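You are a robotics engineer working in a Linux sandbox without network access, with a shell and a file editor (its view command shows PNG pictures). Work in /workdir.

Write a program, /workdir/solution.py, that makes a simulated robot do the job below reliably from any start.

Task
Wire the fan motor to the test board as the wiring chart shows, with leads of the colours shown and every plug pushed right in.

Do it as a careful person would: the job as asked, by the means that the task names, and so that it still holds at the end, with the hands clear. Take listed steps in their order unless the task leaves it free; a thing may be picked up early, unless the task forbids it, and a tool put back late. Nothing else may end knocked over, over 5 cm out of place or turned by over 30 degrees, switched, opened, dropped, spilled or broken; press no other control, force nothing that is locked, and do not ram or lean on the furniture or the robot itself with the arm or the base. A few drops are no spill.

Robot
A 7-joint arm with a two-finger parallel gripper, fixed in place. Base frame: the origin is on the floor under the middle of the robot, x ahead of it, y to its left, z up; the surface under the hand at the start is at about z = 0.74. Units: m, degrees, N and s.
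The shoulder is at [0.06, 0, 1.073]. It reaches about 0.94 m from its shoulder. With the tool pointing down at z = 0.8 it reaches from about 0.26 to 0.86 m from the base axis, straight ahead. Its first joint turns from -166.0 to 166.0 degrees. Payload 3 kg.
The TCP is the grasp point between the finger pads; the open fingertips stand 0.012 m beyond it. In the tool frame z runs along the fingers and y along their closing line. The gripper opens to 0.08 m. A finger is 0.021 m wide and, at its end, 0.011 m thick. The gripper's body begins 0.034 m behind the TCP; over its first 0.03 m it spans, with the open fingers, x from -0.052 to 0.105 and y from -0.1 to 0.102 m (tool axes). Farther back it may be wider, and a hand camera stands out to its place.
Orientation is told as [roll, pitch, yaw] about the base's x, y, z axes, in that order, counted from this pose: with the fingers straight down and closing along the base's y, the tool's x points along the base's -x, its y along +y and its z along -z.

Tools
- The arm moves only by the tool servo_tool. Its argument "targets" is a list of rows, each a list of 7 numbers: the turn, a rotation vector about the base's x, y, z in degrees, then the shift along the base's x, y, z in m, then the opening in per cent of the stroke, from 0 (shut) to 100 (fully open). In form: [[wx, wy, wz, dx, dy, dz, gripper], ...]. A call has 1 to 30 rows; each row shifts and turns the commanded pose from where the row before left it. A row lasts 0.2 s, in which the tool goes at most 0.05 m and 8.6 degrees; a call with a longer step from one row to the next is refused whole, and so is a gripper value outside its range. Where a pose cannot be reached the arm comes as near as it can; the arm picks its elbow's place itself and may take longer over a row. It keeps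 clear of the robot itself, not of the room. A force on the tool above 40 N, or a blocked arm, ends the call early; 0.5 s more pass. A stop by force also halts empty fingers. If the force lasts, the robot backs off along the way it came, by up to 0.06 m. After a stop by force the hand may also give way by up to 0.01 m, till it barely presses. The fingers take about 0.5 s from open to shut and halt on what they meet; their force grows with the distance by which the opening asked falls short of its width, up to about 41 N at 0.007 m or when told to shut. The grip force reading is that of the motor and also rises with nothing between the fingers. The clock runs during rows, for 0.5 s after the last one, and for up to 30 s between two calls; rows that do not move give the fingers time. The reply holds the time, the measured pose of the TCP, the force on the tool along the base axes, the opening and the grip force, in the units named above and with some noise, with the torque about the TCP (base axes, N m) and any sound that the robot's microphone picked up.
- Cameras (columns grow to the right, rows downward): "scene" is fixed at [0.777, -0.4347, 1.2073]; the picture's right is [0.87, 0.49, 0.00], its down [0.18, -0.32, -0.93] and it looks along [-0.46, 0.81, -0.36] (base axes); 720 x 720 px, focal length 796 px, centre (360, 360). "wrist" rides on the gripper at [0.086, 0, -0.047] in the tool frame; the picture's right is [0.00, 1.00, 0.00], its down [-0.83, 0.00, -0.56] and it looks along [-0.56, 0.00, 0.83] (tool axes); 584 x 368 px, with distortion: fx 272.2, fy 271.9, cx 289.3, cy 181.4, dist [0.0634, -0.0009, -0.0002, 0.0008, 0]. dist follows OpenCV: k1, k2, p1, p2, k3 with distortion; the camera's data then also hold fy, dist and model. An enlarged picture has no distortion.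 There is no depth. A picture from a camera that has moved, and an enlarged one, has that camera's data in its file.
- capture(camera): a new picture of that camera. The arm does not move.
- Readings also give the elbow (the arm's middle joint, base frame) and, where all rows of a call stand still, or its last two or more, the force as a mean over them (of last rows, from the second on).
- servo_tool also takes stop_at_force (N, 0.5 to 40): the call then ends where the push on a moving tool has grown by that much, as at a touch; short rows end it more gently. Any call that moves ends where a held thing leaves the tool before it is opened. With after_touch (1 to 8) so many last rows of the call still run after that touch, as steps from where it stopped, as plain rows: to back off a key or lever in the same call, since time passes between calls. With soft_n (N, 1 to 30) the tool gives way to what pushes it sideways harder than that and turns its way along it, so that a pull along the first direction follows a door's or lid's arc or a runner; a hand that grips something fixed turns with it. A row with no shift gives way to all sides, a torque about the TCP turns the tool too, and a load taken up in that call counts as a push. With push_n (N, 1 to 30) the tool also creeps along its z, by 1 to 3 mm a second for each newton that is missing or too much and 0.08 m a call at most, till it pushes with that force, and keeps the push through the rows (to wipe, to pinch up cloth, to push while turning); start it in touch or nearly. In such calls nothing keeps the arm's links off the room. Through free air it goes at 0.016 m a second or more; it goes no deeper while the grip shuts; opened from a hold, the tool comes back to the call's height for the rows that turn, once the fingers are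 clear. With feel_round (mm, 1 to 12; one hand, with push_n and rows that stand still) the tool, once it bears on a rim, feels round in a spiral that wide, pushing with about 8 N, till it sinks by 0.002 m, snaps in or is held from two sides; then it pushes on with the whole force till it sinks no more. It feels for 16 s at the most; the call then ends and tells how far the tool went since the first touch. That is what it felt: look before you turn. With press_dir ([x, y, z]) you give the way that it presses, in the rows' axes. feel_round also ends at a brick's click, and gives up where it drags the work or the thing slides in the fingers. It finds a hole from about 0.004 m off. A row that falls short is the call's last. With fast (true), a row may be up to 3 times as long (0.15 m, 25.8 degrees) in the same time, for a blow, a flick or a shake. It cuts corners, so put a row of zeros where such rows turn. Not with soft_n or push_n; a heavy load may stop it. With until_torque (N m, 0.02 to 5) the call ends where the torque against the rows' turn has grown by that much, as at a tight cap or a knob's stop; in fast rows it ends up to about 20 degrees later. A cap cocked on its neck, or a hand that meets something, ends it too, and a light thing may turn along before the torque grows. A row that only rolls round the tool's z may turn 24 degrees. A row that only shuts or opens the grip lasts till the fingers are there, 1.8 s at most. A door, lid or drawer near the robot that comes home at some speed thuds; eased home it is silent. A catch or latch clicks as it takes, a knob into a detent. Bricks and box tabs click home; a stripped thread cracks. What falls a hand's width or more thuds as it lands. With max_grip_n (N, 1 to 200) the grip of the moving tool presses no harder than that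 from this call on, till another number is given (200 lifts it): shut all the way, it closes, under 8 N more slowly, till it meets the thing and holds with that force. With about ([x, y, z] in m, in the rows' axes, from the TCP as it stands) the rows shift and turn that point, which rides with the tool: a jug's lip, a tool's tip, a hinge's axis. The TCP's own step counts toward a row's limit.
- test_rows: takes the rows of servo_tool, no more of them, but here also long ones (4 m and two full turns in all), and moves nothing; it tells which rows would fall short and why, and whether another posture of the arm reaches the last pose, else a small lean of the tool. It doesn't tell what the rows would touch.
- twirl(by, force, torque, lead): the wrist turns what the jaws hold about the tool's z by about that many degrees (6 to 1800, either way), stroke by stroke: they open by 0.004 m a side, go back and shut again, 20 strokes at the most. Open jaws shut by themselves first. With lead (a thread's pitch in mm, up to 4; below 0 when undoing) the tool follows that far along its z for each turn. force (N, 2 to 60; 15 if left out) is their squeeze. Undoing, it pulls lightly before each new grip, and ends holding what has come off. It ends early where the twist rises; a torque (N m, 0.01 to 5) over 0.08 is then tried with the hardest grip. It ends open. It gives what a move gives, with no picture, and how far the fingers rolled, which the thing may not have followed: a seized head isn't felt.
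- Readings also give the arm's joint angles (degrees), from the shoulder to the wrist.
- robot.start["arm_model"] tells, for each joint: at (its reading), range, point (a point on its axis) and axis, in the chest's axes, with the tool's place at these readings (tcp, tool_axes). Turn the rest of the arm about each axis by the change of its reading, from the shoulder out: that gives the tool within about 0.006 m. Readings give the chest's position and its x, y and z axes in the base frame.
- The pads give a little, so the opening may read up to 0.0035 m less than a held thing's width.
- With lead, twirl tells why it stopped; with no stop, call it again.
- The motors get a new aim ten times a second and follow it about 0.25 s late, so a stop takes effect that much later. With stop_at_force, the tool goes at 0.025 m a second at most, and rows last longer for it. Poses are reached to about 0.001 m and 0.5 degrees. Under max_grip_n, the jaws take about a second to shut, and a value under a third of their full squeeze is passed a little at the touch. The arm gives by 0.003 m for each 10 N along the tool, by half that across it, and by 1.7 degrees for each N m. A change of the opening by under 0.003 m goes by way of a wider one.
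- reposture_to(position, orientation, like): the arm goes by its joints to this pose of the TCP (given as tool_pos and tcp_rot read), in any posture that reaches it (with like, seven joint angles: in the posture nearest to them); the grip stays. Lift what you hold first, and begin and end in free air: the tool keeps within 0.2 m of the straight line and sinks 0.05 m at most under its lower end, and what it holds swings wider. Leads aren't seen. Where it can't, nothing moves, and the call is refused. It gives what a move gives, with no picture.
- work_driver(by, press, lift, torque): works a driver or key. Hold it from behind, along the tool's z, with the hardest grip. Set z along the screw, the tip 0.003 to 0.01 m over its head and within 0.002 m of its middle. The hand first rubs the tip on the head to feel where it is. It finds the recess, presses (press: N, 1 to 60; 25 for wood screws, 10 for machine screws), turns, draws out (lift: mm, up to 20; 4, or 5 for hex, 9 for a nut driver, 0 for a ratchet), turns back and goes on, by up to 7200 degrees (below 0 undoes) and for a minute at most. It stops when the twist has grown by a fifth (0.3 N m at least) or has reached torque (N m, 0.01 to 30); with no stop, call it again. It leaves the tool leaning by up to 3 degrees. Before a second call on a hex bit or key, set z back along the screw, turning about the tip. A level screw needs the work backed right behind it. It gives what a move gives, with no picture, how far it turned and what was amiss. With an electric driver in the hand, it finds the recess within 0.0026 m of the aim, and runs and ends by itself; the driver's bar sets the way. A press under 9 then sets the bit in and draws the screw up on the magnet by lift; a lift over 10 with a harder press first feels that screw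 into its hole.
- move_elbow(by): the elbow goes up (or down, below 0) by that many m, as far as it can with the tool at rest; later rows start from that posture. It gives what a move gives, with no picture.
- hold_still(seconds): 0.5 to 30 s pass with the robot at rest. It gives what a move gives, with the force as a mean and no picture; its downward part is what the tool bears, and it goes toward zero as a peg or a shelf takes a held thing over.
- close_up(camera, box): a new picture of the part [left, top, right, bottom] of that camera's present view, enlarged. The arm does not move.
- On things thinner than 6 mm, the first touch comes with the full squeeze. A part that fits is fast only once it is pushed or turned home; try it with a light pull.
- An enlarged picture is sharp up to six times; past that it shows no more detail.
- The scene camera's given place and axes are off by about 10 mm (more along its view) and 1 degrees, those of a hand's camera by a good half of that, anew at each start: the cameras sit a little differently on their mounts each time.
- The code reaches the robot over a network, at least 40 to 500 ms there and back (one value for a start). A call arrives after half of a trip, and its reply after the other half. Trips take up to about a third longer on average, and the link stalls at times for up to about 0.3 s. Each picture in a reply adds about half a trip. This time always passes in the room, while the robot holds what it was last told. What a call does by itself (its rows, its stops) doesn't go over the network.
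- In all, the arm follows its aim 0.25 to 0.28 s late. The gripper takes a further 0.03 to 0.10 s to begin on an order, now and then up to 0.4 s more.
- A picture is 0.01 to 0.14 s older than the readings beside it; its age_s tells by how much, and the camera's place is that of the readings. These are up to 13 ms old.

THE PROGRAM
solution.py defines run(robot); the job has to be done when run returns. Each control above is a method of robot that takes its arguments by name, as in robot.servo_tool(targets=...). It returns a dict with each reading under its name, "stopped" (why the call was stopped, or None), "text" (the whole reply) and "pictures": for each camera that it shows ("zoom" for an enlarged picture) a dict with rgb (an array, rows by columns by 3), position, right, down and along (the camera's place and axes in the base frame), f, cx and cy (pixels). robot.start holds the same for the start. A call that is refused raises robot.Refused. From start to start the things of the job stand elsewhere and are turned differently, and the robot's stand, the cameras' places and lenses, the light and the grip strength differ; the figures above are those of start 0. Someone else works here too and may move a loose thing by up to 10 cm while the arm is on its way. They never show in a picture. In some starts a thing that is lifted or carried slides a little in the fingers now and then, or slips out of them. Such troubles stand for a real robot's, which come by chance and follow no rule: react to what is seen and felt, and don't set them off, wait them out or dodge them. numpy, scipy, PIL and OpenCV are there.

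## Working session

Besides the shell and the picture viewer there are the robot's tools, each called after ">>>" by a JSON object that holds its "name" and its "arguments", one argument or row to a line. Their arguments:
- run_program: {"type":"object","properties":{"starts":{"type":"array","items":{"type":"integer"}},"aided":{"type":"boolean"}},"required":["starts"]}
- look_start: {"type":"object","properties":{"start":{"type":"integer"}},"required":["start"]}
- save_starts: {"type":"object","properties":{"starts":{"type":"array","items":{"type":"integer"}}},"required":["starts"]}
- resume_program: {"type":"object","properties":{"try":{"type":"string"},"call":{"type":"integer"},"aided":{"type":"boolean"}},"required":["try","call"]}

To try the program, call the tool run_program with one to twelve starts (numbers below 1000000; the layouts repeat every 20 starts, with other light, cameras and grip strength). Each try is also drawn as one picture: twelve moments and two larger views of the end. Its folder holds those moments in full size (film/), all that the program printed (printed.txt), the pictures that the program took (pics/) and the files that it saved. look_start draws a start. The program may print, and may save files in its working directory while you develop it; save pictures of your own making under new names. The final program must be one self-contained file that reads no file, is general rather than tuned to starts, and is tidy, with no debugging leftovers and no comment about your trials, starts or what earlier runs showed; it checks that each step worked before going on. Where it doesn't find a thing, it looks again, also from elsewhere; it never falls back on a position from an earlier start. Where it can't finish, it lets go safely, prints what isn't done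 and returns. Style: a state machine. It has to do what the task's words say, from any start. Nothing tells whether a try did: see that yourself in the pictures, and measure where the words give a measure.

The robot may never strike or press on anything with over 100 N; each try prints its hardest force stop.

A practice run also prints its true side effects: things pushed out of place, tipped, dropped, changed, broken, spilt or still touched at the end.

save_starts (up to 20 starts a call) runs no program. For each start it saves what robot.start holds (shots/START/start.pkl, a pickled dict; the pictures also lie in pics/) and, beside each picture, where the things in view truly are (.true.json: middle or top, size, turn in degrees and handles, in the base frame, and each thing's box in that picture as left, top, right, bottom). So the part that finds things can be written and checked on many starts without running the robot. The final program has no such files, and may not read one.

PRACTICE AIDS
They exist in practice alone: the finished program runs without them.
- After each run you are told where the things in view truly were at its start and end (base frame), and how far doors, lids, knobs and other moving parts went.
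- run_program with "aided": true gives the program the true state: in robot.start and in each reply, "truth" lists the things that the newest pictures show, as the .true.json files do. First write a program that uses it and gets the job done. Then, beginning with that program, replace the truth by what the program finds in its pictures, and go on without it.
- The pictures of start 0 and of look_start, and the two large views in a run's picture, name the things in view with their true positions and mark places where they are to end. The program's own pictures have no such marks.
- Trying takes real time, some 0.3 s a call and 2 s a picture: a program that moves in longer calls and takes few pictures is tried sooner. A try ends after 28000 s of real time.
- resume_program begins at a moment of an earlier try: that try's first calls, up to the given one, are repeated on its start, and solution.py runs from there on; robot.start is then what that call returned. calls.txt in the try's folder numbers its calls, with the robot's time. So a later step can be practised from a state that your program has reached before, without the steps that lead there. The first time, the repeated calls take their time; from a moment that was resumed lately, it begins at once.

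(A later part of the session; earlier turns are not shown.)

```bash
cd /workdir; cat src/*.py > solution.py; python3 -m py_compile solution.py && echo ok; awk 'length>120' solution.py | wc -l; grep -nE 'open\(|pickle|truth|imwrite|np\.save|hook|import os|import sys' solution.py; python3 -m pyflakes solution.py 2>&1 | head; md5sum solution.py; python3 dev/sm.py -b runs/032* | grep -E '####|\||END|aside' | sed 's/ends \[[^]]*\]//; s/entry \[[^]]*\]//; s/UNWIND \[[^]]*\] \[[^|]*/UNW/g' | cut -c1-200 | head -80
```

```text
ok
0
python3.13: No module named pyflakes
ea51b0882b62749ccd879597bc04f139  solution.py
##### runs/032_start1008 == 153 withdraw t=1650 real=1963 15
END 14 1r0.8(0.3) 2r0.0(0.0) 3r0.7(-1.5) 4r0.7(-1.0) 5r0.7(-0.9) 6r0.7(-0.9) 7r0.8(-1.0) 8b0.0(-0.4) 9y0.6(-0.2) 10y0.6(-0.9) 11b0.4(-0.8) 12r0.6(-0.8) 13y0.4(-3.4) 14y0.5(-0.3)
##### runs/032_start1010 == 153 withdraw t=1560 real=1709 15
END 14 1r0.8(-0.3) 2r0.8(-1.1) 3r0.7(-0.9) 4r0.7(-0.9) 5r0.7(-0.9) 6r0.7(-0.7) 7r0.7(-0.7) 8b0.1(1.6) 9y0.6(-1.0) 10y0.6(-0.9) 11b0.2(-2.7) 12r0.6(-1.2) 13y0.6(-1.0) 14y0.5(-0.5)
##### runs/032_start1021 == 153 withdraw t=1527 real=1643 15
END 14 1r0.8(0.1) 2r0.8(-0.6) 3r0.7(-0.6) 4r0.7(-0.8) 5r0.7(-0.9) 6r0.7(-1.0) 7r0.8(-1.0) 8b0.3(-1.3) 9y0.6(-0.4) 10y0.7(-0.9) 11b0.4(-0.8) 12r0.7(-1.2) 13y0.7(-1.2) 14y0.5(-1.0)
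##### runs/032_start1037 == 157 withdraw t=1377 real=1576 16
129  yellow [-147 -419 6] yaw -23 -> (9, 14) cost 1.23 gap 0.024 [0 -6 -23] [-150.2 -417.1 17.2]  | not down round the lead.  B14(-146,-418,6;-23)
END 14 1r0.0(0.0) 2r0.8(-0.3) 3r0.8(-0.6) 4r0.8(-0.7) 5r0.7(-0.8) 6r0.7(-0.8) 7r0.8(-0.9) 8b0.5(-0.1) 9y0.7(-0.5) 10y0.7(-0.2) 11b0.5(0.9) 12r0.8(-0.5) 13y0.7(-0.3) 14y0.0(0.0)
##### runs/032_start1044 == 162 withdraw t=1719 real=1834 17
43  black [-108 -272 6] yaw 9 -> (8, 11) cost 0.00 gap 0.024 [0 -6 9] [-110.9 -272.4 14.5]  | is no longer where it was.
122  red [-94 30 6] yaw 38 -> (1, 5) cost 3.69 gap 0.016 [0 -11 41] [-127.5 3 14.4]  lay aside 3.18
END 14 1r0.8(-0.3) 2r0.7(-1.3) 3r0.8(-0.8) 4r0.8(-0.7) 5r0.8(-0.7) 6r0.8(-0.6) 7r0.8(-0.5) 8b0.3(-0.0) 9y0.7(-0.8) 10y0.7(-0.9) 11b0.3(-2.2) 12r0.6(-0.8) 13y0.5(-1.4) 14y0.5(-0.6)
##### runs/032_start1046 == 179 withdraw t=1600 real=1993 20
100  black [-85 -297 7] yaw 24 -> (8, 11) cost 3.64 gap 0.031 [0 -17 40] [-94.4 -303.2 18.8]  plug in 0.7 | not down round the lead.
104  yellow [-91 -84 6] yaw -1 -> (9, 14) cost 1.81 gap 0.020 [0 -6 -1] [-94.8 -83.5 17.2]  | did not close on what they should.
109  black [-84 -297 6] yaw 25 -> (8, 11) cost 4.09 gap 0.012 [0 -6 28] [-193.6 -350.7 13.6]  lay aside 3.78000000000000
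134  yellow [-90 -79 6] yaw 0 -> (9, 14) cost 3.13 gap 0.017 [0 -6 0] [-93.9 -79.2 17.2]  plug in 1.6 | did not close on what they should. | UNW
139  yellow [-88 -77 6] yaw 2 -> (9, 14) cost 3.37 gap 0.016 [0 -6 -0] [-145.9 -78.6 13.6]  lay aside 3.3
END 14 1r0.0(0.0) 2r0.8(-0.7) 3r0.8(-0.7) 4r0.8(-0.8) 5r0.7(-0.6) 6r0.7(-0.6) 7r0.8(-1.0) 8b0.4(0.1) 9y0.6(-0.2) 10y0.8(-0.1) 11b0.4(0.5) 12r0.7(-0.3) 13y0.7(0.2) 14y0.5(0.0)
##### runs/032_start1063 == 150 withdraw t=1356 real=1715 15
END 14 1r0.8(-0.6) 2r0.7(-1.1) 3r0.7(-0.7) 4r0.7(-0.5) 5r0.6(-0.4) 6r0.7(-0.4) 7r0.8(-0.5) 8b0.5(0.6) 9y0.7(-0.2) 10y0.7(0.2) 11b0.4(-2.3) 12r0.6(-0.8) 13y0.5(-0.1) 14y0.3(1.4)
##### runs/032_start1069 == 153 withdraw t=1701 real=1837 15
END 14 1r0.8(-0.2) 2r0.8(-0.7) 3r0.7(-0.6) 4r0.7(-0.8) 5r0.7(-0.4) 6r0.8(-0.3) 7r0.8(-0.2) 8b0.5(-0.3) 9y0.7(-0.2) 10y0.8(-0.5) 11b0.5(-1.4) 12r0.7(-0.3) 13y0.7(-0.3) 14y0.5(-0.2)
##### runs/032_start1076 == 169 withdraw t=1496 real=1801 18
15  red [-179 -178 8] yaw -11 -> (2, 3) cost 3.78 gap 0.024 [0 -17 -11] [-171.7 -179.1 20.1]  lay aside 2.7    B3(-160,-136,6;-11)
116  red [-106 -320 6] yaw 9 -> (6, 12) cost 1.66 gap 0.017 [0 -6 9] [-110 -320.8 17.2]  | not down round the lead.    B6(-107,-318,6;11)
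120  red [-108 -318 6] yaw 11 -> (6, 12) cost 3.18 gap 0.016 [0 -6 13] [-148.9 -326 13.6]  lay aside 3.18    B6(-158,-246,6;13)
END 14 1r0.0(0.0) 2r0.8(-0.7) 3r0.8(-0.6) 4r0.8(-0.7) 5r0.7(-1.3) 6r0.7(-0.5) 7r0.7(-0.8) 8b0.3(-1.6) 9y0.7(-1.1) 10y0.7(-0.7) 11b0.4(-0.5) 12r0.7(-1.2) 13y0.8(-1.0) 14y0.6(-4.4)
##### runs/032_start1092 == 153 withdraw t=1740 real=1916 15
91  black [-140 -261 6] yaw 31 -> (8, 11) cost 0.01 gap 0.024 [0 -6 31] [-143.3 -262.9 14.5]  d-3.7 d0.2S | UNW
END 14 1r0.8(-0.2) 2r0.8(-0.7) 3r0.8(-0.5) 4r0.7(-0.8) 5r0.7(-0.6) 6r0.7(-0.2) 7r0.8(-0.3) 8b0.3(-0.2) 9y0.7(0.1) 10y0.7(0.2) 11b0.5(-0.2) 12r0.6(-0.1) 13y0.7(-0.1) 14y0.4(0.3)
##### runs/032_start180 == 169 withdraw t=1580 real=1884 18
100  red [-77 -385 6] yaw 15 -> (1, 5) cost 3.06 gap 0.024 [0 -11 15] [-68.3 -382.8 15.3]  lay aside 2.7 | not down round the lead.
104  red [-124 -14 6] yaw 31 -> (1, 5) cost 4.69 gap 0.016 [0 -6 35] [-252.5 -98.3 13.6]  lay aside 4.02
129  red [-93 -365 6] yaw 48 -> (1, 5) cost 4.05 gap 0.016 [0 -6 36] [-202.4 -471.7 13.6]  lay aside 4.02
END 14 1r0.0(0.0) 2r0.8(-0.5) 3r0.8(-0.7) 4r0.8(-0.7) 5r0.7(-0.6) 6r0.7(-0.5) 7r0.8(-0.4) 8b0.5(-0.5) 9y0.7(-0.0) 10y0.7(0.2) 11b0.4(0.2) 12r0.8(-0.1) 13y0.6(0.1) 14y0.0(0.0)
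##### runs/032_start206 == 175 withdraw t=1814 real=2116 19
24  red [-130 -41 6] yaw 9 -> (2, 3) cost 0.37 gap 0.027 [0 -11 17] [-134.4 -41.5 15.3]   land 3 [-140.  -12.    6.] -9  F d-0.9S d-0.9S | UNW
100  black [-82 -297 6] yaw 25 -> (8, 11) cost 4.24 gap 0.016 [0 -11 23] [-149.5 -329.9 14.4]  lay aside 3.42 | did not close on what they should.
105  black [-87 -278 6] yaw 48 -> (8, 11) cost 3.31 gap 0.016 [0 -6 25] [-128.3 -317.6 13.6]  lay aside 3.3
130  yellow [-90 -83 6] yaw 1 -> (9, 14) cost 2.51 gap 0.017 [0 -6 1] [-94.1 -83.4 17.2]  | did not close on what they should.
135  yellow [-90 -81 6] yaw 2 -> (9, 14) cost 3.49 gap 0.016 [0 -6 -1] [-147.9 -81.3 13.6]  lay aside 3.3
END 14 1r0.8(-0.2) 2r0.7(-1.3) 3r0.8(-1.1) 4r0.6(-1.0) 5r0.7(-1.0) 6r0.7(-0.8) 7r0.8(-0.9) 8b0.3(0.9) 9y0.7(-0.8) 10y0.7(-0.8) 11b0.2(-1.3) 12r0.7(-1.0) 13y0.8(-1.1) 14y0.5(-0.7)
```

>>> {"name": "run_program", "arguments": {
  "starts": [2001,2002,2003,2004,2005,2006,2007,2008,2009,2010,2011,2012]
}}

```text
start 2001: the program ran to its end; ended at 1515 s after 787 calls; force stops 0; side effects: none; picture: runs/033_start2001/film.png
truly, at the start (base frame, m): red test lead middle [0.151, 0.527, 0.742]; red plug middle [0.271, 0.586, 0.746], turned -73.0 degrees; red plug middle [0.282, 0.547, 0.746], turned -73.0 degrees; yellow test lead middle [0.274, 0.484, 0.742]; yellow plug middle [0.343, 0.597, 0.746], turned -40.0 degrees; yellow plug middle [0.374, 0.571, 0.746], turned -40.0 degrees; red test lead middle [0.342, 0.392, 0.742]; red plug middle [0.421, 0.502, 0.746], turned -44.0 degrees; red plug middle [0.446, 0.469, 0.746], turned -52.0 degrees; black test lead middle [0.376, 0.337, 0.742]; black plug middle [0.468, 0.434, 0.746], turned -54.0 degrees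; black plug middle [0.491, 0.401, 0.746], turned -57.0 degrees; red test lead middle [0.434, 0.27, 0.742]; red plug middle [0.521, 0.37, 0.746], turned -50.0 degrees; red plug middle [0.547, 0.34, 0.746], turned -50.0 degrees; yellow test lead middle [0.453, 0.201, 0.742]
truly, at the end (base frame, m): red test lead middle [0.317, 0.522, 0.758]; red plug middle [0.376, 0.635, 0.785], turned -45.0 degrees; red plug middle [0.403, 0.609, 0.785], turned -45.0 degrees; yellow test lead middle [0.561, 0.288, 0.759]; yellow plug middle [0.559, 0.452, 0.785], turned -45.0 degrees; yellow plug middle [0.72, 0.292, 0.785], turned -45.0 degrees; red test lead middle [0.311, 0.528, 0.758]; red plug middle [0.35, 0.662, 0.785], turned -46.0 degrees; red plug middle [0.455, 0.557, 0.785], turned -45.0 degrees; black test lead middle [0.5, 0.345, 0.759]; black plug middle [0.642, 0.37, 0.785], turned -45.0 degrees; black plug middle [0.533, 0.478, 0.785], turned 134.0 degrees; red test lead middle [0.498, 0.362, 0.762]; red plug middle [0.481, 0.531, 0.785], turned -45.0 degrees; red plug middle [0.668, 0.344, 0.785], turned -45.0 degrees; yellow test lead middle [0.552, 0.285, 0.76]

start 2002: the program ran to its end; ended at 1586 s after 798 calls; force stops 0; side effects: none; picture: runs/033_start2002/film.png
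truly, at the start (base frame, m): red test lead middle [0.109, 0.603, 0.742]; red plug middle [0.196, 0.706, 0.746], turned -55.0 degrees; red plug middle [0.218, 0.673, 0.746], turned -55.0 degrees; yellow test lead middle [0.169, 0.517, 0.742]; yellow plug middle [0.232, 0.633, 0.746], turned -37.0 degrees; yellow plug middle [0.264, 0.609, 0.746], turned -37.0 degrees; red test lead middle [0.247, 0.456, 0.742]; red plug middle [0.329, 0.561, 0.746], turned -47.0 degrees; red plug middle [0.356, 0.531, 0.746], turned -47.0 degrees; black test lead middle [0.322, 0.364, 0.742]; black plug middle [0.372, 0.486, 0.746], turned -31.0 degrees; black plug middle [0.407, 0.466, 0.746], turned -35.0 degrees; red test lead middle [0.317, 0.308, 0.743]; red plug middle [0.406, 0.41, 0.746], turned -43.0 degrees; red plug middle [0.424, 0.379, 0.746], turned -46.0 degrees; yellow test lead middle [0.344, 0.198, 0.742]
truly, at the end (base frame, m): red test lead middle [0.221, 0.55, 0.756]; red plug middle [0.244, 0.697, 0.785], turned -45.0 degrees; red plug middle [0.349, 0.592, 0.785], turned -45.0 degrees; yellow test lead middle [0.44, 0.329, 0.776]; yellow plug middle [0.588, 0.353, 0.785], turned -45.0 degrees; yellow plug middle [0.48, 0.461, 0.785], turned 136.0 degrees; red test lead middle [0.274, 0.494, 0.754]; red plug middle [0.323, 0.618, 0.785], turned -45.0 degrees; red plug middle [0.401, 0.54, 0.785], turned -45.0 degrees; black test lead middle [0.395, 0.373, 0.757]; black plug middle [0.428, 0.513, 0.785], turned -45.0 degrees; black plug middle [0.536, 0.405, 0.785], turned -45.0 degrees; red test lead middle [0.395, 0.398, 0.763]; red plug middle [0.562, 0.379, 0.785], turned 135.0 degrees; red plug middle [0.375, 0.566, 0.785], turned -45.0 degrees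; yellow test lead middle [0.454, 0.337, 0.758]

start 2003: the program ran to its end; ended at 1384 s after 807 calls; force stops 0; side effects: none; picture: runs/033_start2003/film.png
truly, at the start (base frame, m): red test lead middle [0.226, 0.396, 0.742]; red plug middle [0.287, 0.513, 0.746], turned -36.0 degrees; red plug middle [0.319, 0.49, 0.746], turned -36.0 degrees; yellow test lead middle [0.232, 0.316, 0.742]; yellow plug middle [0.313, 0.422, 0.746], turned -45.0 degrees; yellow plug middle [0.34, 0.393, 0.746], turned -46.0 degrees; red test lead middle [0.316, 0.3, 0.742]; red plug middle [0.4, 0.403, 0.746], turned -48.0 degrees; red plug middle [0.427, 0.373, 0.746], turned -48.0 degrees; black test lead middle [0.364, 0.249, 0.742]; black plug middle [0.452, 0.348, 0.746], turned -50.0 degrees; black plug middle [0.478, 0.317, 0.746], turned -50.0 degrees; red test lead middle [0.412, 0.211, 0.742]; red plug middle [0.515, 0.294, 0.746], turned -60.0 degrees; red plug middle [0.535, 0.26, 0.746], turned -60.0 degrees; yellow test lead middle [0.461, 0.044, 0.744]
truly, at the end (base frame, m): red test lead middle [0.254, 0.453, 0.754]; red plug middle [0.367, 0.503, 0.785], turned -45.0 degrees; red plug middle [0.341, 0.529, 0.785], turned -45.0 degrees; yellow test lead middle [0.522, 0.184, 0.765]; yellow plug middle [0.524, 0.346, 0.785], turned -45.0 degrees; yellow plug middle [0.685, 0.186, 0.785], turned -45.0 degrees; red test lead middle [0.34, 0.356, 0.756]; red plug middle [0.393, 0.477, 0.785], turned -45.0 degrees; red plug middle [0.472, 0.398, 0.785], turned -45.0 degrees; black test lead middle [0.464, 0.24, 0.758]; black plug middle [0.606, 0.264, 0.785], turned -45.0 degrees; black plug middle [0.498, 0.372, 0.785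], turned 135.0 degrees; red test lead middle [0.289, 0.415, 0.763]; red plug middle [0.42, 0.451, 0.785], turned 135.0 degrees; red plug middle [0.315, 0.555, 0.785], turned -45.0 degrees; yellow test lead middle [0.517, 0.2, 0.767]

start 2004: the program ran to its end; ended at 1439 s after 820 calls; force stops 0; side effects: none; picture: runs/033_start2004/film.png
truly, at the start (base frame, m): red test lead middle [0.23, 0.5, 0.743]; red plug middle [0.273, 0.626, 0.746], turned -28.0 degrees; red plug middle [0.307, 0.606, 0.746], turned -30.0 degrees; yellow test lead middle [0.226, 0.452, 0.743]; yellow plug middle [0.328, 0.536, 0.746], turned -58.0 degrees; yellow plug middle [0.349, 0.502, 0.746], turned -60.0 degrees; red test lead middle [0.305, 0.455, 0.743]; red plug middle [0.401, 0.54, 0.746], turned -61.0 degrees; red plug middle [0.429, 0.51, 0.746], turned -59.0 degrees; black test lead middle [0.381, 0.311, 0.742]; black plug middle [0.444, 0.428, 0.746], turned -37.0 degrees; black plug middle [0.476, 0.404, 0.746], turned -37.0 degrees; red test lead middle [0.426, 0.241, 0.742]; red plug middle [0.506, 0.347, 0.746], turned -46.0 degrees; red plug middle [0.534, 0.319, 0.746], turned -46.0 degrees; yellow test lead middle [0.508, 0.192, 0.742]
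truly, at the end (base frame, m): red test lead middle [0.312, 0.528, 0.758]; red plug middle [0.35, 0.662, 0.785], turned -46.0 degrees; red plug middle [0.455, 0.557, 0.785], turned -45.0 degrees; yellow test lead middle [0.554, 0.295, 0.761]; yellow plug middle [0.56, 0.452, 0.785], turned -45.0 degrees; yellow plug middle [0.72, 0.292, 0.785], turned -46.0 degrees; red test lead middle [0.38, 0.457, 0.756]; red plug middle [0.429, 0.583, 0.785], turned -45.0 degrees; red plug middle [0.507, 0.505, 0.785], turned -45.0 degrees; black test lead middle [0.517, 0.327, 0.756]; black plug middle [0.533, 0.478, 0.785], turned -45.0 degrees; black plug middle [0.642, 0.37, 0.785], turned -45.0 degrees; red test lead middle [0.301, 0.535, 0.756]; red plug middle [0.376, 0.635, 0.785], turned -46.0 degrees; red plug middle [0.403, 0.609, 0.785], turned -45.0 degrees; yellow test lead middle [0.553, 0.301, 0.76]

start 2005: the program ran to its end; ended at 1369 s after 787 calls; force stops 0; side effects: none; picture: runs/033_start2005/film.png
truly, at the start (base frame, m): red test lead middle [0.217, 0.61, 0.742]; red plug middle [0.298, 0.715, 0.746], turned -46.0 degrees; red plug middle [0.325, 0.686, 0.746], turned -46.0 degrees; yellow test lead middle [0.298, 0.524, 0.743]; yellow plug middle [0.379, 0.632, 0.746], turned -43.0 degrees; yellow plug middle [0.385, 0.616, 0.746], turned -34.0 degrees; red test lead middle [0.336, 0.495, 0.743]; red plug middle [0.434, 0.576, 0.746], turned -63.0 degrees; red plug middle [0.459, 0.555, 0.746], turned -60.0 degrees; black test lead middle [0.392, 0.403, 0.742]; black plug middle [0.472, 0.509, 0.746], turned -45.0 degrees; black plug middle [0.5, 0.48, 0.746], turned -46.0 degrees; red test lead middle [0.407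, 0.337, 0.742]; red plug middle [0.504, 0.428, 0.746], turned -55.0 degrees; red plug middle [0.526, 0.395, 0.746], turned -55.0 degrees; yellow test lead middle [0.464, 0.288, 0.742]
truly, at the end (base frame, m): red test lead middle [0.318, 0.606, 0.759]; red plug middle [0.455, 0.628, 0.785], turned -45.0 degrees; red plug middle [0.35, 0.732, 0.785], turned -45.0 degrees; yellow test lead middle [0.552, 0.371, 0.773]; yellow plug middle [0.72, 0.362, 0.785], turned 135.0 degrees; yellow plug middle [0.56, 0.523, 0.785], turned -45.0 degrees; red test lead middle [0.505, 0.426, 0.772]; red plug middle [0.481, 0.601, 0.785], turned -45.0 degrees; red plug middle [0.668, 0.415, 0.785], turned -45.0 degrees; black test lead middle [0.498, 0.417, 0.762]; black plug middle [0.642, 0.441, 0.785], turned -45.0 degrees; black plug middle [0.534, 0.549, 0.785], turned 135.0 degrees; red test lead middle [0.293, 0.658, 0.761]; red plug middle [0.403, 0.68, 0.785], turned -45.0 degrees; red plug middle [0.376, 0.706, 0.785], turned -45.0 degrees; yellow test lead middle [0.551, 0.386, 0.763]

start 2006: the program ran to its end; ended at 2402 s after 1142 calls; force stops 0; side effects: none; picture: runs/033_start2006/film.png
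truly, at the start (base frame, m): red test lead middle [0.238, 0.35, 0.742]; red plug middle [0.299, 0.468, 0.746], turned -36.0 degrees; red plug middle [0.331, 0.444, 0.746], turned -36.0 degrees; yellow test lead middle [0.312, 0.336, 0.742]; yellow plug middle [0.391, 0.442, 0.746], turned -45.0 degrees; yellow plug middle [0.419, 0.414, 0.746], turned -45.0 degrees; red test lead middle [0.407, 0.262, 0.742]; red plug middle [0.445, 0.389, 0.746], turned -25.0 degrees; red plug middle [0.482, 0.372, 0.746], turned -29.0 degrees; black test lead middle [0.453, 0.199, 0.744]; black plug middle [0.513, 0.31, 0.746], turned 160.0 degrees; black plug middle [0.545, 0.295, 0.746], turned 137.0 degrees; red test lead middle [0.449, 0.164, 0.742]; red plug middle [0.543, 0.257, 0.746], turned -54.0 degrees; red plug middle [0.566, 0.225, 0.746], turned -54.0 degrees; yellow test lead middle [0.522, 0.061, 0.742]
truly, at the end (base frame, m): red test lead middle [0.345, 0.42, 0.757]; red plug middle [0.412, 0.529, 0.785], turned -45.0 degrees; red plug middle [0.438, 0.503, 0.785], turned -45.0 degrees; yellow test lead middle [0.597, 0.193, 0.758]; yellow plug middle [0.755, 0.186, 0.785], turned -45.0 degrees; yellow plug middle [0.595, 0.346, 0.785], turned 135.0 degrees; red test lead middle [0.541, 0.248, 0.765]; red plug middle [0.516, 0.425, 0.785], turned -45.0 degrees; red plug middle [0.703, 0.238, 0.785], turned -45.0 degrees; black test lead middle [0.546, 0.261, 0.766]; black plug middle [0.569, 0.372, 0.785], turned -45.0 degrees; black plug middle [0.677, 0.264, 0.785], turned 135.0 degrees; red test lead middle [0.426, 0.346, 0.761]; red plug middle [0.543, 0.398, 0.785], turned 135.0 degrees; red plug middle [0.464, 0.477, 0.785], turned -46.0 degrees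; yellow test lead middle [0.593, 0.195, 0.763]
Setback: the plug slipped from the fingers.
Setback: the fingers did not get down round the lead.

start 2007: the program ran to its end; ended at 1508 s after 792 calls; force stops 0; side effects: none; picture: runs/033_start2007/film.png
truly, at the start (base frame, m): red test lead middle [0.189, 0.433, 0.742]; red plug middle [0.277, 0.533, 0.746], turned -50.0 degrees; red plug middle [0.302, 0.502, 0.746], turned -50.0 degrees; yellow test lead middle [0.264, 0.351, 0.742]; yellow plug middle [0.323, 0.47, 0.746], turned -35.0 degrees; yellow plug middle [0.356, 0.447, 0.746], turned -35.0 degrees; red test lead middle [0.273, 0.277, 0.742]; red plug middle [0.347, 0.386, 0.746], turned -43.0 degrees; red plug middle [0.377, 0.359, 0.746], turned -43.0 degrees; black test lead middle [0.359, 0.208, 0.742]; black plug middle [0.418, 0.327, 0.746], turned -35.0 degrees; black plug middle [0.451, 0.304, 0.746], turned -35.0 degrees; red test lead middle [0.455, 0.18, 0.742]; red plug middle [0.519, 0.296, 0.746], turned -38.0 degrees; red plug middle [0.55, 0.271, 0.746], turned -38.0 degrees; yellow test lead middle [0.43, 0.095, 0.743]
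truly, at the end (base frame, m): red test lead middle [0.282, 0.416, 0.756]; red plug middle [0.341, 0.529, 0.785], turned -45.0 degrees; red plug middle [0.367, 0.503, 0.785], turned -45.0 degrees; yellow test lead middle [0.532, 0.184, 0.758]; yellow plug middle [0.685, 0.185, 0.785], turned 135.0 degrees; yellow plug middle [0.524, 0.346, 0.785], turned -45.0 degrees; red test lead middle [0.465, 0.261, 0.762]; red plug middle [0.633, 0.238, 0.785], turned -45.0 degrees; red plug middle [0.446, 0.425, 0.785], turned 134.0 degrees; black test lead middle [0.462, 0.237, 0.757]; black plug middle [0.498, 0.372, 0.785], turned -45.0 degrees; black plug middle [0.606, 0.264, 0.785], turned -45.0 degrees; red test lead middle [0.298, 0.402, 0.761]; red plug middle [0.315, 0.555, 0.785], turned -45.0 degrees; red plug middle [0.42, 0.451, 0.785], turned -45.0 degrees; yellow test lead middle [0.513, 0.186, 0.758]

start 2008: the program ran to its end; ended at 1449 s after 788 calls; force stops 0; side effects: none; picture: runs/033_start2008/film.png
truly, at the start (base frame, m): red test lead middle [0.254, 0.54, 0.742]; red plug middle [0.358, 0.622, 0.746], turned -61.0 degrees; red plug middle [0.378, 0.587, 0.746], turned -61.0 degrees; yellow test lead middle [0.332, 0.46, 0.742]; yellow plug middle [0.433, 0.547, 0.746], turned -58.0 degrees; yellow plug middle [0.454, 0.513, 0.746], turned -58.0 degrees; red test lead middle [0.431, 0.383, 0.742]; red plug middle [0.494, 0.498, 0.746], turned -36.0 degrees; red plug middle [0.527, 0.475, 0.746], turned -36.0 degrees; black test lead middle [0.462, 0.325, 0.742]; black plug middle [0.543, 0.431, 0.746], turned -47.0 degrees; black plug middle [0.571, 0.401, 0.746], turned -47.0 degrees; red test lead middle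 [0.555, 0.295, 0.742]; red plug middle [0.631, 0.404, 0.746], turned -43.0 degrees; red plug middle [0.66, 0.376, 0.746], turned -44.0 degrees; yellow test lead middle [0.546, 0.16, 0.742]
truly, at the end (base frame, m): red test lead middle [0.376, 0.532, 0.764]; red plug middle [0.473, 0.609, 0.785], turned 136.0 degrees; red plug middle [0.447, 0.635, 0.785], turned -45.0 degrees; yellow test lead middle [0.629, 0.3, 0.762]; yellow plug middle [0.791, 0.291, 0.785], turned -45.0 degrees; yellow plug middle [0.63, 0.452, 0.785], turned 136.0 degrees; red test lead middle [0.452, 0.456, 0.754]; red plug middle [0.5, 0.583, 0.785], turned -45.0 degrees; red plug middle [0.578, 0.504, 0.785], turned -45.0 degrees; black test lead middle [0.588, 0.326, 0.756]; black plug middle [0.604, 0.478, 0.785], turned -44.0 degrees; black plug middle [0.712, 0.37, 0.785], turned -44.0 degrees; red test lead middle [0.383, 0.53, 0.767]; red plug middle [0.526, 0.557, 0.785], turned -45.0 degrees; red plug middle [0.421, 0.661, 0.785], turned 135.0 degrees; yellow test lead middle [0.621, 0.301, 0.757]

start 2009: the program ran to its end; ended at 1704 s after 862 calls; force stops 0; side effects: none; picture: runs/033_start2009/film.png
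truly, at the start (base frame, m): red test lead middle [0.259, 0.241, 0.742]; red plug middle [0.329, 0.353, 0.746], turned -41.0 degrees; red plug middle [0.36, 0.327, 0.746], turned -41.0 degrees; yellow test lead middle [0.276, 0.35, 0.742]; yellow plug middle [0.322, 0.474, 0.746], turned -28.0 degrees; yellow plug middle [0.357, 0.455, 0.746], turned -29.0 degrees; red test lead middle [0.365, 0.258, 0.742]; red plug middle [0.411, 0.383, 0.746], turned -29.0 degrees; red plug middle [0.446, 0.364, 0.746], turned -29.0 degrees; black test lead middle [0.418, 0.153, 0.743]; black plug middle [0.464, 0.282, 0.746], turned -26.0 degrees; black plug middle [0.491, 0.257, 0.746], turned -26.0 degrees; red test lead middle [0.456, 0.14, 0.743]; red plug middle [0.539, 0.236, 0.746], turned -47.0 degrees; red plug middle [0.57, 0.215, 0.746], turned -51.0 degrees; yellow test lead middle [0.404, 0.069, 0.743]
truly, at the end (base frame, m): red test lead middle [0.384, 0.419, 0.778]; red plug middle [0.377, 0.494, 0.785], turned -45.0 degrees; red plug middle [0.403, 0.467, 0.785], turned -45.0 degrees; yellow test lead middle [0.557, 0.14, 0.766]; yellow plug middle [0.694, 0.176, 0.785], turned 135.0 degrees; yellow plug middle [0.586, 0.284, 0.785], turned -45.0 degrees; red test lead middle [0.38, 0.322, 0.763]; red plug middle [0.507, 0.363, 0.785], turned -45.0 degrees; red plug middle [0.429, 0.441, 0.785], turned 135.0 degrees; black test lead middle [0.499, 0.199, 0.767]; black plug middle [0.642, 0.228, 0.785], turned -44.0 degrees; black plug middle [0.534, 0.337, 0.785], turned 136.0 degrees; red test lead middle [0.506, 0.221, 0.776]; red plug middle [0.668, 0.202, 0.785], turned 117.0 degrees; red plug middle [0.481, 0.389, 0.785], turned -45.0 degrees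; yellow test lead middle [0.567, 0.161, 0.772]
Setback: the plug did not go home in socket 14.

start 2010: the program ran to its end; ended at 1453 s after 789 calls; force stops 0; side effects: none; picture: runs/033_start2010/film.png
truly, at the start (base frame, m): red test lead middle [0.085, 0.626, 0.75]; red plug middle [0.183, 0.711, 0.746], turned -59.0 degrees; red plug middle [0.204, 0.676, 0.746], turned -59.0 degrees; yellow test lead middle [0.157, 0.501, 0.742]; yellow plug middle [0.254, 0.592, 0.746], turned -55.0 degrees; yellow plug middle [0.276, 0.559, 0.746], turned -55.0 degrees; red test lead middle [0.208, 0.435, 0.742]; red plug middle [0.308, 0.523, 0.746], turned -57.0 degrees; red plug middle [0.329, 0.49, 0.746], turned -57.0 degrees; black test lead middle [0.289, 0.401, 0.742]; black plug middle [0.389, 0.489, 0.746], turned -57.0 degrees; black plug middle [0.411, 0.455, 0.746], turned -57.0 degrees; red test lead middle [0.329, 0.279, 0.742]; red plug middle [0.399, 0.392, 0.746], turned -41.0 degrees; red plug middle [0.43, 0.366, 0.746], turned -41.0 degrees; yellow test lead middle [0.382, 0.213, 0.742]
truly, at the end (base frame, m): red test lead middle [0.21, 0.558, 0.766]; red plug middle [0.244, 0.697, 0.785], turned -45.0 degrees; red plug middle [0.349, 0.592, 0.785], turned -45.0 degrees; yellow test lead middle [0.443, 0.333, 0.775]; yellow plug middle [0.453, 0.488, 0.785], turned -45.0 degrees; yellow plug middle [0.614, 0.327, 0.785], turned -45.0 degrees; red test lead middle [0.274, 0.492, 0.756]; red plug middle [0.323, 0.618, 0.785], turned -45.0 degrees; red plug middle [0.401, 0.54, 0.785], turned -45.0 degrees; black test lead middle [0.393, 0.382, 0.762]; black plug middle [0.536, 0.405, 0.785], turned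 -45.0 degrees; black plug middle [0.427, 0.514, 0.785], turned 135.0 degrees; red test lead middle [0.189, 0.579, 0.765]; red plug middle [0.297, 0.644, 0.785], turned -45.0 degrees; red plug middle [0.27, 0.671, 0.785], turned 135.0 degrees; yellow test lead middle [0.444, 0.352, 0.763]

start 2011: the program ran to its end; ended at 1438 s after 849 calls; force stops 0; side effects: none; picture: runs/033_start2011/film.png
truly, at the start (base frame, m): red test lead middle [0.121, 0.426, 0.742]; red plug middle [0.217, 0.517, 0.746], turned -55.0 degrees; red plug middle [0.24, 0.484, 0.746], turned -55.0 degrees; yellow test lead middle [0.222, 0.36, 0.742]; yellow plug middle [0.293, 0.473, 0.746], turned -41.0 degrees; yellow plug middle [0.323, 0.447, 0.746], turned -41.0 degrees; red test lead middle [0.268, 0.296, 0.742]; red plug middle [0.334, 0.411, 0.746], turned -39.0 degrees; red plug middle [0.365, 0.386, 0.746], turned -39.0 degrees; black test lead middle [0.34, 0.248, 0.742]; black plug middle [0.405, 0.364, 0.746], turned -37.0 degrees; black plug middle [0.437, 0.34, 0.746], turned -37.0 degrees; red test lead middle [0.334, 0.163, 0.742]; red plug middle [0.413, 0.27, 0.746], turned -45.0 degrees; red plug middle [0.44, 0.241, 0.746], turned -45.0 degrees; yellow test lead middle [0.4, 0.122, 0.742]
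truly, at the end (base frame, m): red test lead middle [0.232, 0.462, 0.757]; red plug middle [0.306, 0.565, 0.785], turned -45.0 degrees; red plug middle [0.332, 0.538, 0.785], turned -45.0 degrees; yellow test lead middle [0.487, 0.22, 0.766]; yellow plug middle [0.489, 0.381, 0.785], turned -44.0 degrees; yellow plug middle [0.65, 0.221, 0.785], turned -45.0 degrees; red test lead middle [0.307, 0.384, 0.76]; red plug middle [0.358, 0.512, 0.785], turned -45.0 degrees; red plug middle [0.437, 0.434, 0.785], turned -45.0 degrees; black test lead middle [0.43, 0.274, 0.76]; black plug middle [0.571, 0.299, 0.785], turned -45.0 degrees; black plug middle [0.463, 0.407, 0.785], turned 136.0 degrees; red test lead middle [0.298, 0.431, 0.776]; red plug middle [0.384, 0.486, 0.785], turned -45.0 degrees; red plug middle [0.28, 0.591, 0.785], turned 135.0 degrees; yellow test lead middle [0.482, 0.22, 0.758]
Setback: the lead caught on something.

start 2012: the program ran to its end; ended at 1526 s after 817 calls; force stops 0; side effects: none; picture: runs/033_start2012/film.png
truly, at the start (base frame, m): red test lead middle [0.207, 0.348, 0.744]; red plug middle [0.221, 0.481, 0.746], turned -16.0 degrees; red plug middle [0.26, 0.469, 0.746], turned -18.0 degrees; yellow test lead middle [0.216, 0.355, 0.743]; yellow plug middle [0.317, 0.44, 0.746], turned -54.0 degrees; yellow plug middle [0.339, 0.406, 0.746], turned -59.0 degrees; red test lead middle [0.296, 0.298, 0.742]; red plug middle [0.388, 0.394, 0.746], turned -53.0 degrees; red plug middle [0.412, 0.362, 0.746], turned -53.0 degrees; black test lead middle [0.364, 0.196, 0.742]; black plug middle [0.425, 0.313, 0.746], turned -36.0 degrees; black plug middle [0.458, 0.29, 0.746], turned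 -36.0 degrees; red test lead middle [0.44, 0.166, 0.742]; red plug middle [0.509, 0.281, 0.746], turned -37.0 degrees; red plug middle [0.539, 0.254, 0.746], turned -39.0 degrees; yellow test lead middle [0.498, 0.134, 0.742]
truly, at the end (base frame, m): red test lead middle [0.287, 0.413, 0.769]; red plug middle [0.367, 0.503, 0.785], turned 136.0 degrees; red plug middle [0.341, 0.529, 0.785], turned -45.0 degrees; yellow test lead middle [0.522, 0.187, 0.769]; yellow plug middle [0.524, 0.346, 0.785], turned -146.0 degrees; yellow plug middle [0.685, 0.185, 0.785], turned -120.0 degrees; red test lead middle [0.342, 0.352, 0.757]; red plug middle [0.394, 0.477, 0.785], turned -45.0 degrees; red plug middle [0.472, 0.398, 0.785], turned -45.0 degrees; black test lead middle [0.464, 0.238, 0.759]; black plug middle [0.606, 0.264, 0.785], turned -45.0 degrees; black plug middle [0.498, 0.372, 0.785], turned 134.0 degrees; red test lead middle [0.276, 0.424, 0.773]; red plug middle [0.42, 0.451, 0.785], turned -45.0 degrees; red plug middle [0.315, 0.555, 0.785], turned 135.0 degrees; yellow test lead middle [0.517, 0.184, 0.76]
Setback: the fingers did not get down round the lead.
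```

```bash
cd /workdir; ls runs/033_start2001 runs/033_start2001/film; ls runs/033_start2001/pics | tail -5; for r in runs/033*; do echo "== $r"; cat $r/printed.txt | cut -c1-200 | head; done; cat dev/endb.py | head -40; cat dev/t_end.py | head -40
```

```text
runs/033_start2001:
calls.txt
film
film.png
pics
printed.txt
solution.py

runs/033_start2001/film:
00_0s.png
01_51s.png
02_92s.png
03_159s.png
04_225s.png
05_364s.png
06_506s.png
07_734s.png
08_860s.png
09_1066s.png
10_1255s.png
11_1515s.png
843_zoom.png
845_zoom.json
845_zoom.png
847_zoom.json
847_zoom.png
== runs/033_start2001
== runs/033_start2002
== runs/033_start2003
== runs/033_start2004
== runs/033_start2005
== runs/033_start2006
Setback: the plug slipped from the fingers.
Setback: the fingers did not get down round the lead.
== runs/033_start2007
== runs/033_start2008
== runs/033_start2009
Setback: the plug did not go home in socket 14.
== runs/033_start2010
== runs/033_start2011
Setback: the lead caught on something.
== runs/033_start2012
Setback: the fingers did not get down round the lead.
from u import *
import time
def cases():
    for f in sorted(glob.glob('/workdir/runs/01[3-9]_*/s*_survey.pkl')):
        r=f.split('/')[-2];n=int(f.split('/')[-1][1:4]);d=state(r,n)
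        for s,B in d['free_ends'].items():
            if B not in d['loose']:continue
            w=[w for w in d['wires'] if s in w[1:]][0];A=d['seated'][sum(w[1:])-s]
            discount_tape(d['views'])
            yield r,n,d,A,B,[p for p in d['loose'] if p.colour==B.colour and p is not B]
from endb import *
def follow_cable(views, plug, length, H=0.7, W=0.9, N=200):
    index = COLOURS.index(plug.colour)
    bends = np.radians([(0.0,0.0)]+[a * heading(b)[:2] for a,n in ((7,6),(15,10),(25,14),(37,14)) for b in np.arange(n)*360/n])
    paths, costs = plug.at(np.array([[CABLE_STEP, 0.0]]) - TAIL_LENGTH), np.zeros(1)
    for _ in range(round(length / CABLE_STEP)):
        ahead = (paths[:, -1] - paths[:, -2]) / CABLE_STEP
        side = np.cross(UP, ahead)+1e-6
        side /= np.linalg.norm(side,axis=1,keepdims=True)
        steps = ahead[:,None] + np.tan(bends) @ np.stack([side, np.cross(ahead, side)],1)
        steps /= np.linalg.norm(steps,axis=2,keepdims=True)
        ends = paths[:, -1:] + CABLE_STEP*steps
        paints = np.array([view.paint_at(ends) for view in views])
        total = paints.sum(0)
        bare = (paints[..., 3] - (paints[..., index] + paints[..., :3].max(-1)) / 2).sum(0)
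        cost = costs[:, None] + (bare + 0.2) / (total[..., 3] + 0.5) + W*(bends ** 2).sum(1)
        cost += H * ends[..., 2].clip(0) + 0.4 * ramp(-ends[..., 2], 0.0, 0.005) + ramp(ends[..., 0], -0.004, 0.0)
        order = np.argsort(cost, axis=None)[:3000]
        cells = np.round(ends.reshape(-1, 3)[order] / 0.003) @ (1e6, 1e3, 1) + 1e9 * np.round(steps.reshape(-1,3)[order,0])
        best = order[np.sort(np.unique(cells, return_index=True)[1])[:N]]
        paths = np.concatenate([paths[best // len(bends)], ends.reshape(-1, 1, 3)[best]], axis=1)
        costs = cost.flat[best]
        yield paths, costs
def jc(views,A,others,**k):
    n=round(CABLE_LENGTH/CABLE_STEP)
    T=list(follow_cable(views,A,CABLE_LENGTH+.03,**k));out=[]
    for o in others:
        U=list(follow_cable(views,o,CABLE_LENGTH+.03,**k));best=np.inf
        for i in range(0,n+2,2):
            for e in (-3,-2,-1,0,1,2,3):
                j=n-i+e-1
                if 0<=j<len(U):
                    (P,C),(Q,D)=T[i],U[j]
                    off=((P[:,None,-2:]-Q[None,:,:-3:-1])**2).sum((2,3))/2
                    best=min(best,(C[:,None]+D+off/.004**2).min()+(e*CABLE_STEP/.02)**2)
        out.append(best)
    return np.array(out)
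if __name__=='__main__':
  k=eval('dict(%s)'%sys.argv[1])
  for r,n,d,A,B,O in cases():
```

View /workdir/runs/033_start2009/film.png

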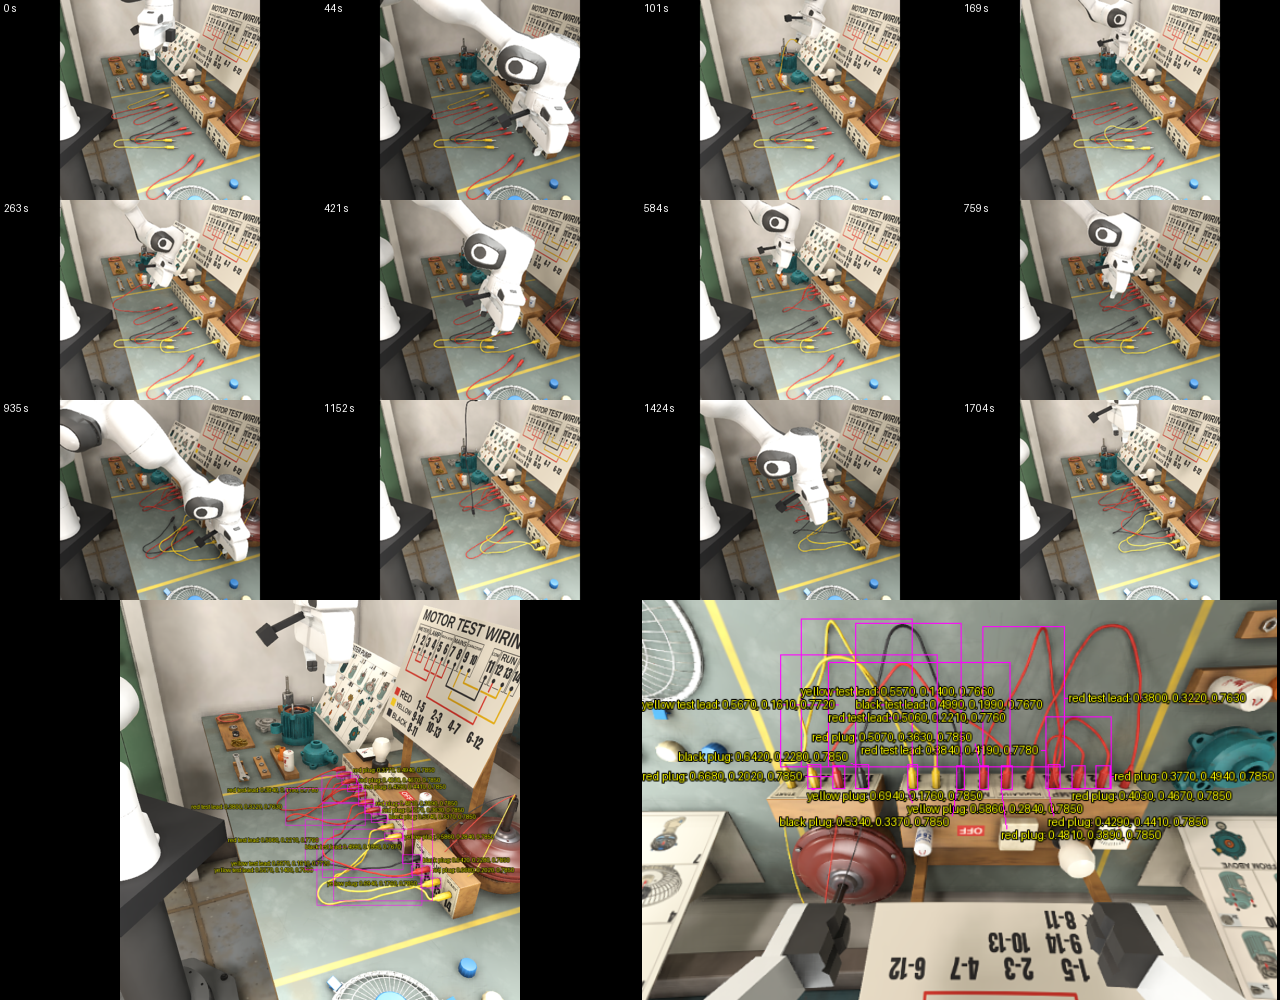

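```bash
cd /workdir; cat runs/033_start2001/pics/847_zoom.json | head -c 900; echo; ls runs/033_start2001/pics | grep png | head -30 | tr '\n' ' '; tail -25 runs/033_start2001/calls.txt | cut -c1-160; sed -n 1,60p dev/u.py; cat dev/hook.py | head -80
```

```text
{"position": [0.6672, 0.1348, 1.0016], "right": [-0.7064, 0.7078, -0.0015], "down": [0.6644, 0.6637, 0.3438], "along": [0.2443, 0.2418, -0.939], "f": 282.5, "cx": 290.1, "cy": 183.4, "age_s": 0.093}
000_scene.png 000_wrist.png 002_zoom.png 003_zoom.png 006_zoom.png 007_zoom.png 009_zoom.png 012_zoom.png 014_zoom.png 017_zoom.png 019_zoom.png 022_zoom.png 024_zoom.png 027_zoom.png 029_zoom.png 032_zoom.png 034_zoom.png 037_zoom.png 039_zoom.png 041_zoom.png 044_zoom.png 046_zoom.png 049_zoom.png 051_zoom.png 054_zoom.png 056_zoom.png 059_zoom.png 078_zoom.png 081_zoom.png 099_zoom.png 763 1479.1 s servo_tool
764 1480.9 s servo_tool
765 1482.1 s servo_tool
766 1483.8 s servo_tool
767 1485.6 s servo_tool
768 1487.0 s servo_tool
769 1488.2 s servo_tool
770 1489.6 s servo_tool
771 1490.7 s servo_tool
772 1492.6 s servo_tool
773 1492.9 s close_up
774 1495.3 s servo_tool
775 1495.6 s close_up
776 1497.9 s servo_tool
777 1498.2 s close_up
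778 1500.5 s servo_tool
779 1500.8 s close_up
780 1503.2 s servo_tool
781 1503.5 s close_up
782 1505.8 s servo_tool
783 1506.1 s close_up
784 1508.4 s servo_tool
785 1508.7 s close_up
786 1512.2 s servo_tool
787 1514.8 s servo_tool
import sys,json,glob,pickle,os,cv2,numpy as np
np.set_printoptions(precision=4,suppress=True,linewidth=200)
def load_src(*skip):
    g={'__name__':'sol'}
    for f in sorted(glob.glob('/workdir/src/*.py')):
        exec(compile(open(f).read(),f,'exec'),g)
    return g
globals().update({k:v for k,v in load_src().items() if not k.startswith('__')})
def pic(f):
    d=json.load(open(f[:-4]+'.json'));d={k:(np.array(v) if isinstance(v,list) else v) for k,v in d.items()}
    d['rgb']=cv2.imread(f)[:,:,::-1].copy();return d
def board_of(run):
    for l in open(run+'/printed.txt'):
        if l.startswith('board ['):
            import re;o,y,m=re.match(r"board (\[.*?\]) (\S+) (\[.*?\])",l).groups();o,y,m=eval(o),eval(y),eval(m);return Frame(o,y),np.array(m)
def view(f,fr=None,m=None):
    if fr is None:
        b=board_of(os.path.dirname(os.path.dirname(f)));fr,m=b if b else (Frame(),np.zeros(6))
    return View(pic(f),fr,m)
def sheet(ims,cols,out='/workdir/v/a.png',sc=1):
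    ims=[cv2.resize(i,None,fx=sc,fy=sc,interpolation=cv2.INTER_AREA if sc<1 else cv2.INTER_CUBIC) if sc!=1 else i for i in ims]
    ims=[np.dstack([i]*3) if i.ndim==2 else i for i in ims]
    H=max(i.shape[0] for i in ims);W=max(i.shape[1] for i in ims)
    ims=[cv2.copyMakeBorder(np.ascontiguousarray(i),0,H-i.shape[0],0,W-i.shape[1],0) for i in ims]
    while len(ims)%cols: ims.append(ims[0]*0)
    cv2.imwrite(out,np.vstack([np.hstack(ims[r:r+cols]) for r in range(0,len(ims),cols)])[:,:,::-1])
def data(run):
    d=pickle.load(open(run+'/data.pkl','rb'));vs=[]
    for x in d['views']:
        v=View.__new__(View);v.__dict__.update(x);vs.append(v)
    d['views']=vs;return d
def truth_plugs(n,d):
    out={}
    for cam in ('scene','wrist'):
        for t in json.load(open('/workdir/shots/%d/pics/000_%s.true.json'%(n%20,cam)))['things']:
            if t['name'].endswith(' plug'):
                p=d['axes'].T@(np.array(t['centre'])-d['origin']);yaw=wrap(90+t['yaw']-np.degrees(np.arctan2(d['axes'][1,0],d['axes'][0,0])))
                out[tuple(t['centre'])]=(t['name'].split()[0],p,yaw)
    return list(out.values())
def state(run,n):
    f=glob.glob('/workdir/runs/%s/s%03d_*.pkl'%(run,n))[0];d=pickle.load(open(f,'rb'));vs=[]
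    for x in d['views']:
        v=View.__new__(View);v.__dict__.update(x);vs.append(v)
    d['views']=vs;memo={};M=lambda p:p and memo.setdefault((p[0],tuple(p[1])),Plug(*p))
    d['loose']=[M(p) for p in d['loose']];d['seated']={k:M(p) for k,p in d['seated'].items()};d['held']=M(d['held']);d['plug']=M(d['plug']);d['leads']=[tuple(map(M,l)) for l in d['leads']]
    d['free_ends']={k:M(p) for k,p in d.get('free_ends',{}).items()};d['laid']=M(d.get('laid'))
    return d
def topx(P):return np.round(np.stack([(.22-P[...,1])/.00125,(.03-P[...,0])/.00125],-1)).astype(np.int32)
def dots(im,P,zmax=.08):
    P=P[np.argsort(P[:,2])];q=topx(P);ok=(q>=0).all(1)&(q[:,0]<im.shape[1])&(q[:,1]<im.shape[0])
    if ok.any():im[q[ok,1],q[ok,0]]=cv2.applyColorMap((P[ok,2]/zmax*255).clip(0,255).astype(np.uint8)[:,None],cv2.COLORMAP_JET)[:,0,::-1]
    return im


# ---- development only
def _hook():
    import pickle, time, builtins
    np.set_printoptions(precision=4, suppress=True, linewidth=200)
    log = open('log.txt', 'w'); jl = open('joints.txt', 'w'); t0 = time.time(); ctx = {'n': 0}
    def say(*a):
        builtins.print(*a, file=log, flush=True)
    globals()['print'] = lambda *a: (say('!!', *a), builtins.print(*a) if str(a[0]).startswith('Not') else None)
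    move = Arm.move
    def logged(self, *poses, **k):
        p0 = self.pose[0]; ok = move(self, *poses, **k); r = self.reply
        if k.get('stop_at_force') == 21.0: ctx['trav'] = round(float(self.pose[0][0] - p0[0]) * 1000, 1)
        if not ok and not r['stopped']: say('!! # SHORT'); say('   ', r['text'][200:600].replace('\n', ' '))
        if r['stopped'] and 'limit' in r['stopped']: say('!! HARD', r['stopped'][15:80])
        if not ctx.get('loud') and r.get('heard'): say('!! heard', r['heard'])
        if 'pop' in str(r.get('heard')) or 'thud' in str(r.get('heard')): say('!! heard', r['heard'])
        jl.write('%d %s %s\n' % (ctx['n'], (self.pose[0] * 1000).round(), np.round(r['joint angles']))); jl.flush()
        if ctx.get('loud') or not ok:
            e = Rotation.from_matrix(self.pose[1] @ TOOL_DOWN).as_euler('xyz', degrees=True)
            say('   t%.0f' % r['time'], 'p', (self.pose[0] * 1000).round(1), 'aim-p', ((self.aim[0] - self.pose[0]) * 1000).round(1), e.round(1), 'F', self.force.round(1), 'op', r['opening'], r['grasp_force'], r.get('heard', ''), (r['stopped'] or '')[:70])
        return ok
    Arm.move = logged
    feel = Arm.feel_round
    def felt(self, d):
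        feel(self, d); say('!! # F')
    Arm.feel_round = felt
    unwind = Arm.unwind
    def unw(self, p):
        j = self.reply['joint angles']; unwind(self, p)
        if j is not self.reply['joint angles']: say('!! UNWIND', np.round(j), np.round(self.reply['joint angles']))
    Arm.unwind = unw
    jc = joining_costs
    def jcl(*a):
        c = jc(*a); say('!! # ends', np.sort(c)[:3].round(1).clip(0, 99)); return c
    globals()['joining_costs'] = jcl
    look = Eye.look
    def seen(self, *a):
        v = look(self, *a); ctx['views'].append(dict(v.__dict__)); return v
    Eye.look = seen
    def wrap_state(name):
        f = getattr(Job, name)
        def g(self):
            ctx['views'] = []; ctx['trav'] = None; ctx['loud'] = name not in ('survey', 'find_board', 'find_neighbours', 'read_chart'); ctx['n'] += 1
            say('== %d %s t=%.0f real=%.0f' % (ctx['n'], name, self.arm.reply['time'], time.time() - t0))
            try:
                return f(self)
            finally:
                P = lambda p: None if p is None else (p.colour, p.nose, p.axis, p.score)
                if name == 'survey':
                    say('   ', ' '.join('%s%.2f(%d,%d,%d;%d)' % (p.colour[0], p.score, *(p.middle * 1000), bearing(p.axis)) for p in self.loose))
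                    say('!! #', ' '.join('B%d(%d,%d,%d;%d)%s' % (k, *(p.middle * 1000), bearing(p.axis), '' if p in self.loose else '?') for k, p in self.free_ends.items())) if self.free_ends else None
                if name in ('insert', 'push_home') and self.held: say('!! depth', self.depth(), 'snap' if self.arm.snapped else '')
                if name == 'press_again': say('!! # P%d' % (len(self.unpressed) + 1), ctx.get('trav'))
                if name == 'lay' and self.laid: say('!! # land', self.socket, (self.laid.middle * 1000).round(), round(bearing(self.laid.axis)))
                if name == 'withdraw':
                    out = []
                    for k, p in sorted(self.seated.items()):
                        f2 = fit_plug([v.without([q for q in self.seated.values() if q is not p]) for v in self.views], p)
                        out.append('%d%s%.1f(%.1f)' % (k, p.colour[0], f2.score, (f2.nose - p.nose)[0] * 1000))
                    say('!! END', len(self.seated), ' '.join(out))
                if name == 'choose' and self.grip and self.grip.pose:
                    gr = self.grip
                    say('   ', self.plug.colour, (self.plug.middle * 1000).round(), 'yaw %.0f' % bearing(self.plug.axis), '->', self.wire.ends, 'cost %.2f gap %.3f' % (gr.cost, gr.gap), Rotation.from_matrix(gr.pose[1] @ TOOL_DOWN).as_euler('xyz', degrees=True).round(), (gr.pose[0] * 1000).round(1), 'entry', ((gr.entry[0] - gr.pose[0]) * 1000).round(), gr.hold.purpose, gr.hold.cost)
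                if ctx['views'] and name != 'find_board':
                    pickle.dump(dict(origin=self.arm.frame.origin, axes=self.arm.frame.axes, sockets=self.sockets, views=ctx['views'], standing=self.standing, loose=[P(p) for p in self.loose], seated={k: P(p) for k, p in self.seated.items()}, leads=[], free_ends={k: P(p) for k, p in self.free_ends.items()}, laid=P(self.laid), held=P(self.held), plug=P(self.plug), socket=self.socket, mount=self.eye.mount, wires=[(w.colour, *w.ends) for w in self.wires]), open('s%03d_%s.pkl' % (ctx['n'], name), 'wb'))
        setattr(Job, name, g)
    Job.MOST_SETBACKS = 30
    for name in STATES:
        if hasattr(Job, name): wrap_state(name)
STATES = 'find_board read_chart find_neighbours survey choose approach reach take unplug press_again lift lay carry insert push_home release put_down withdraw inspect press'.split()
_hook()
```

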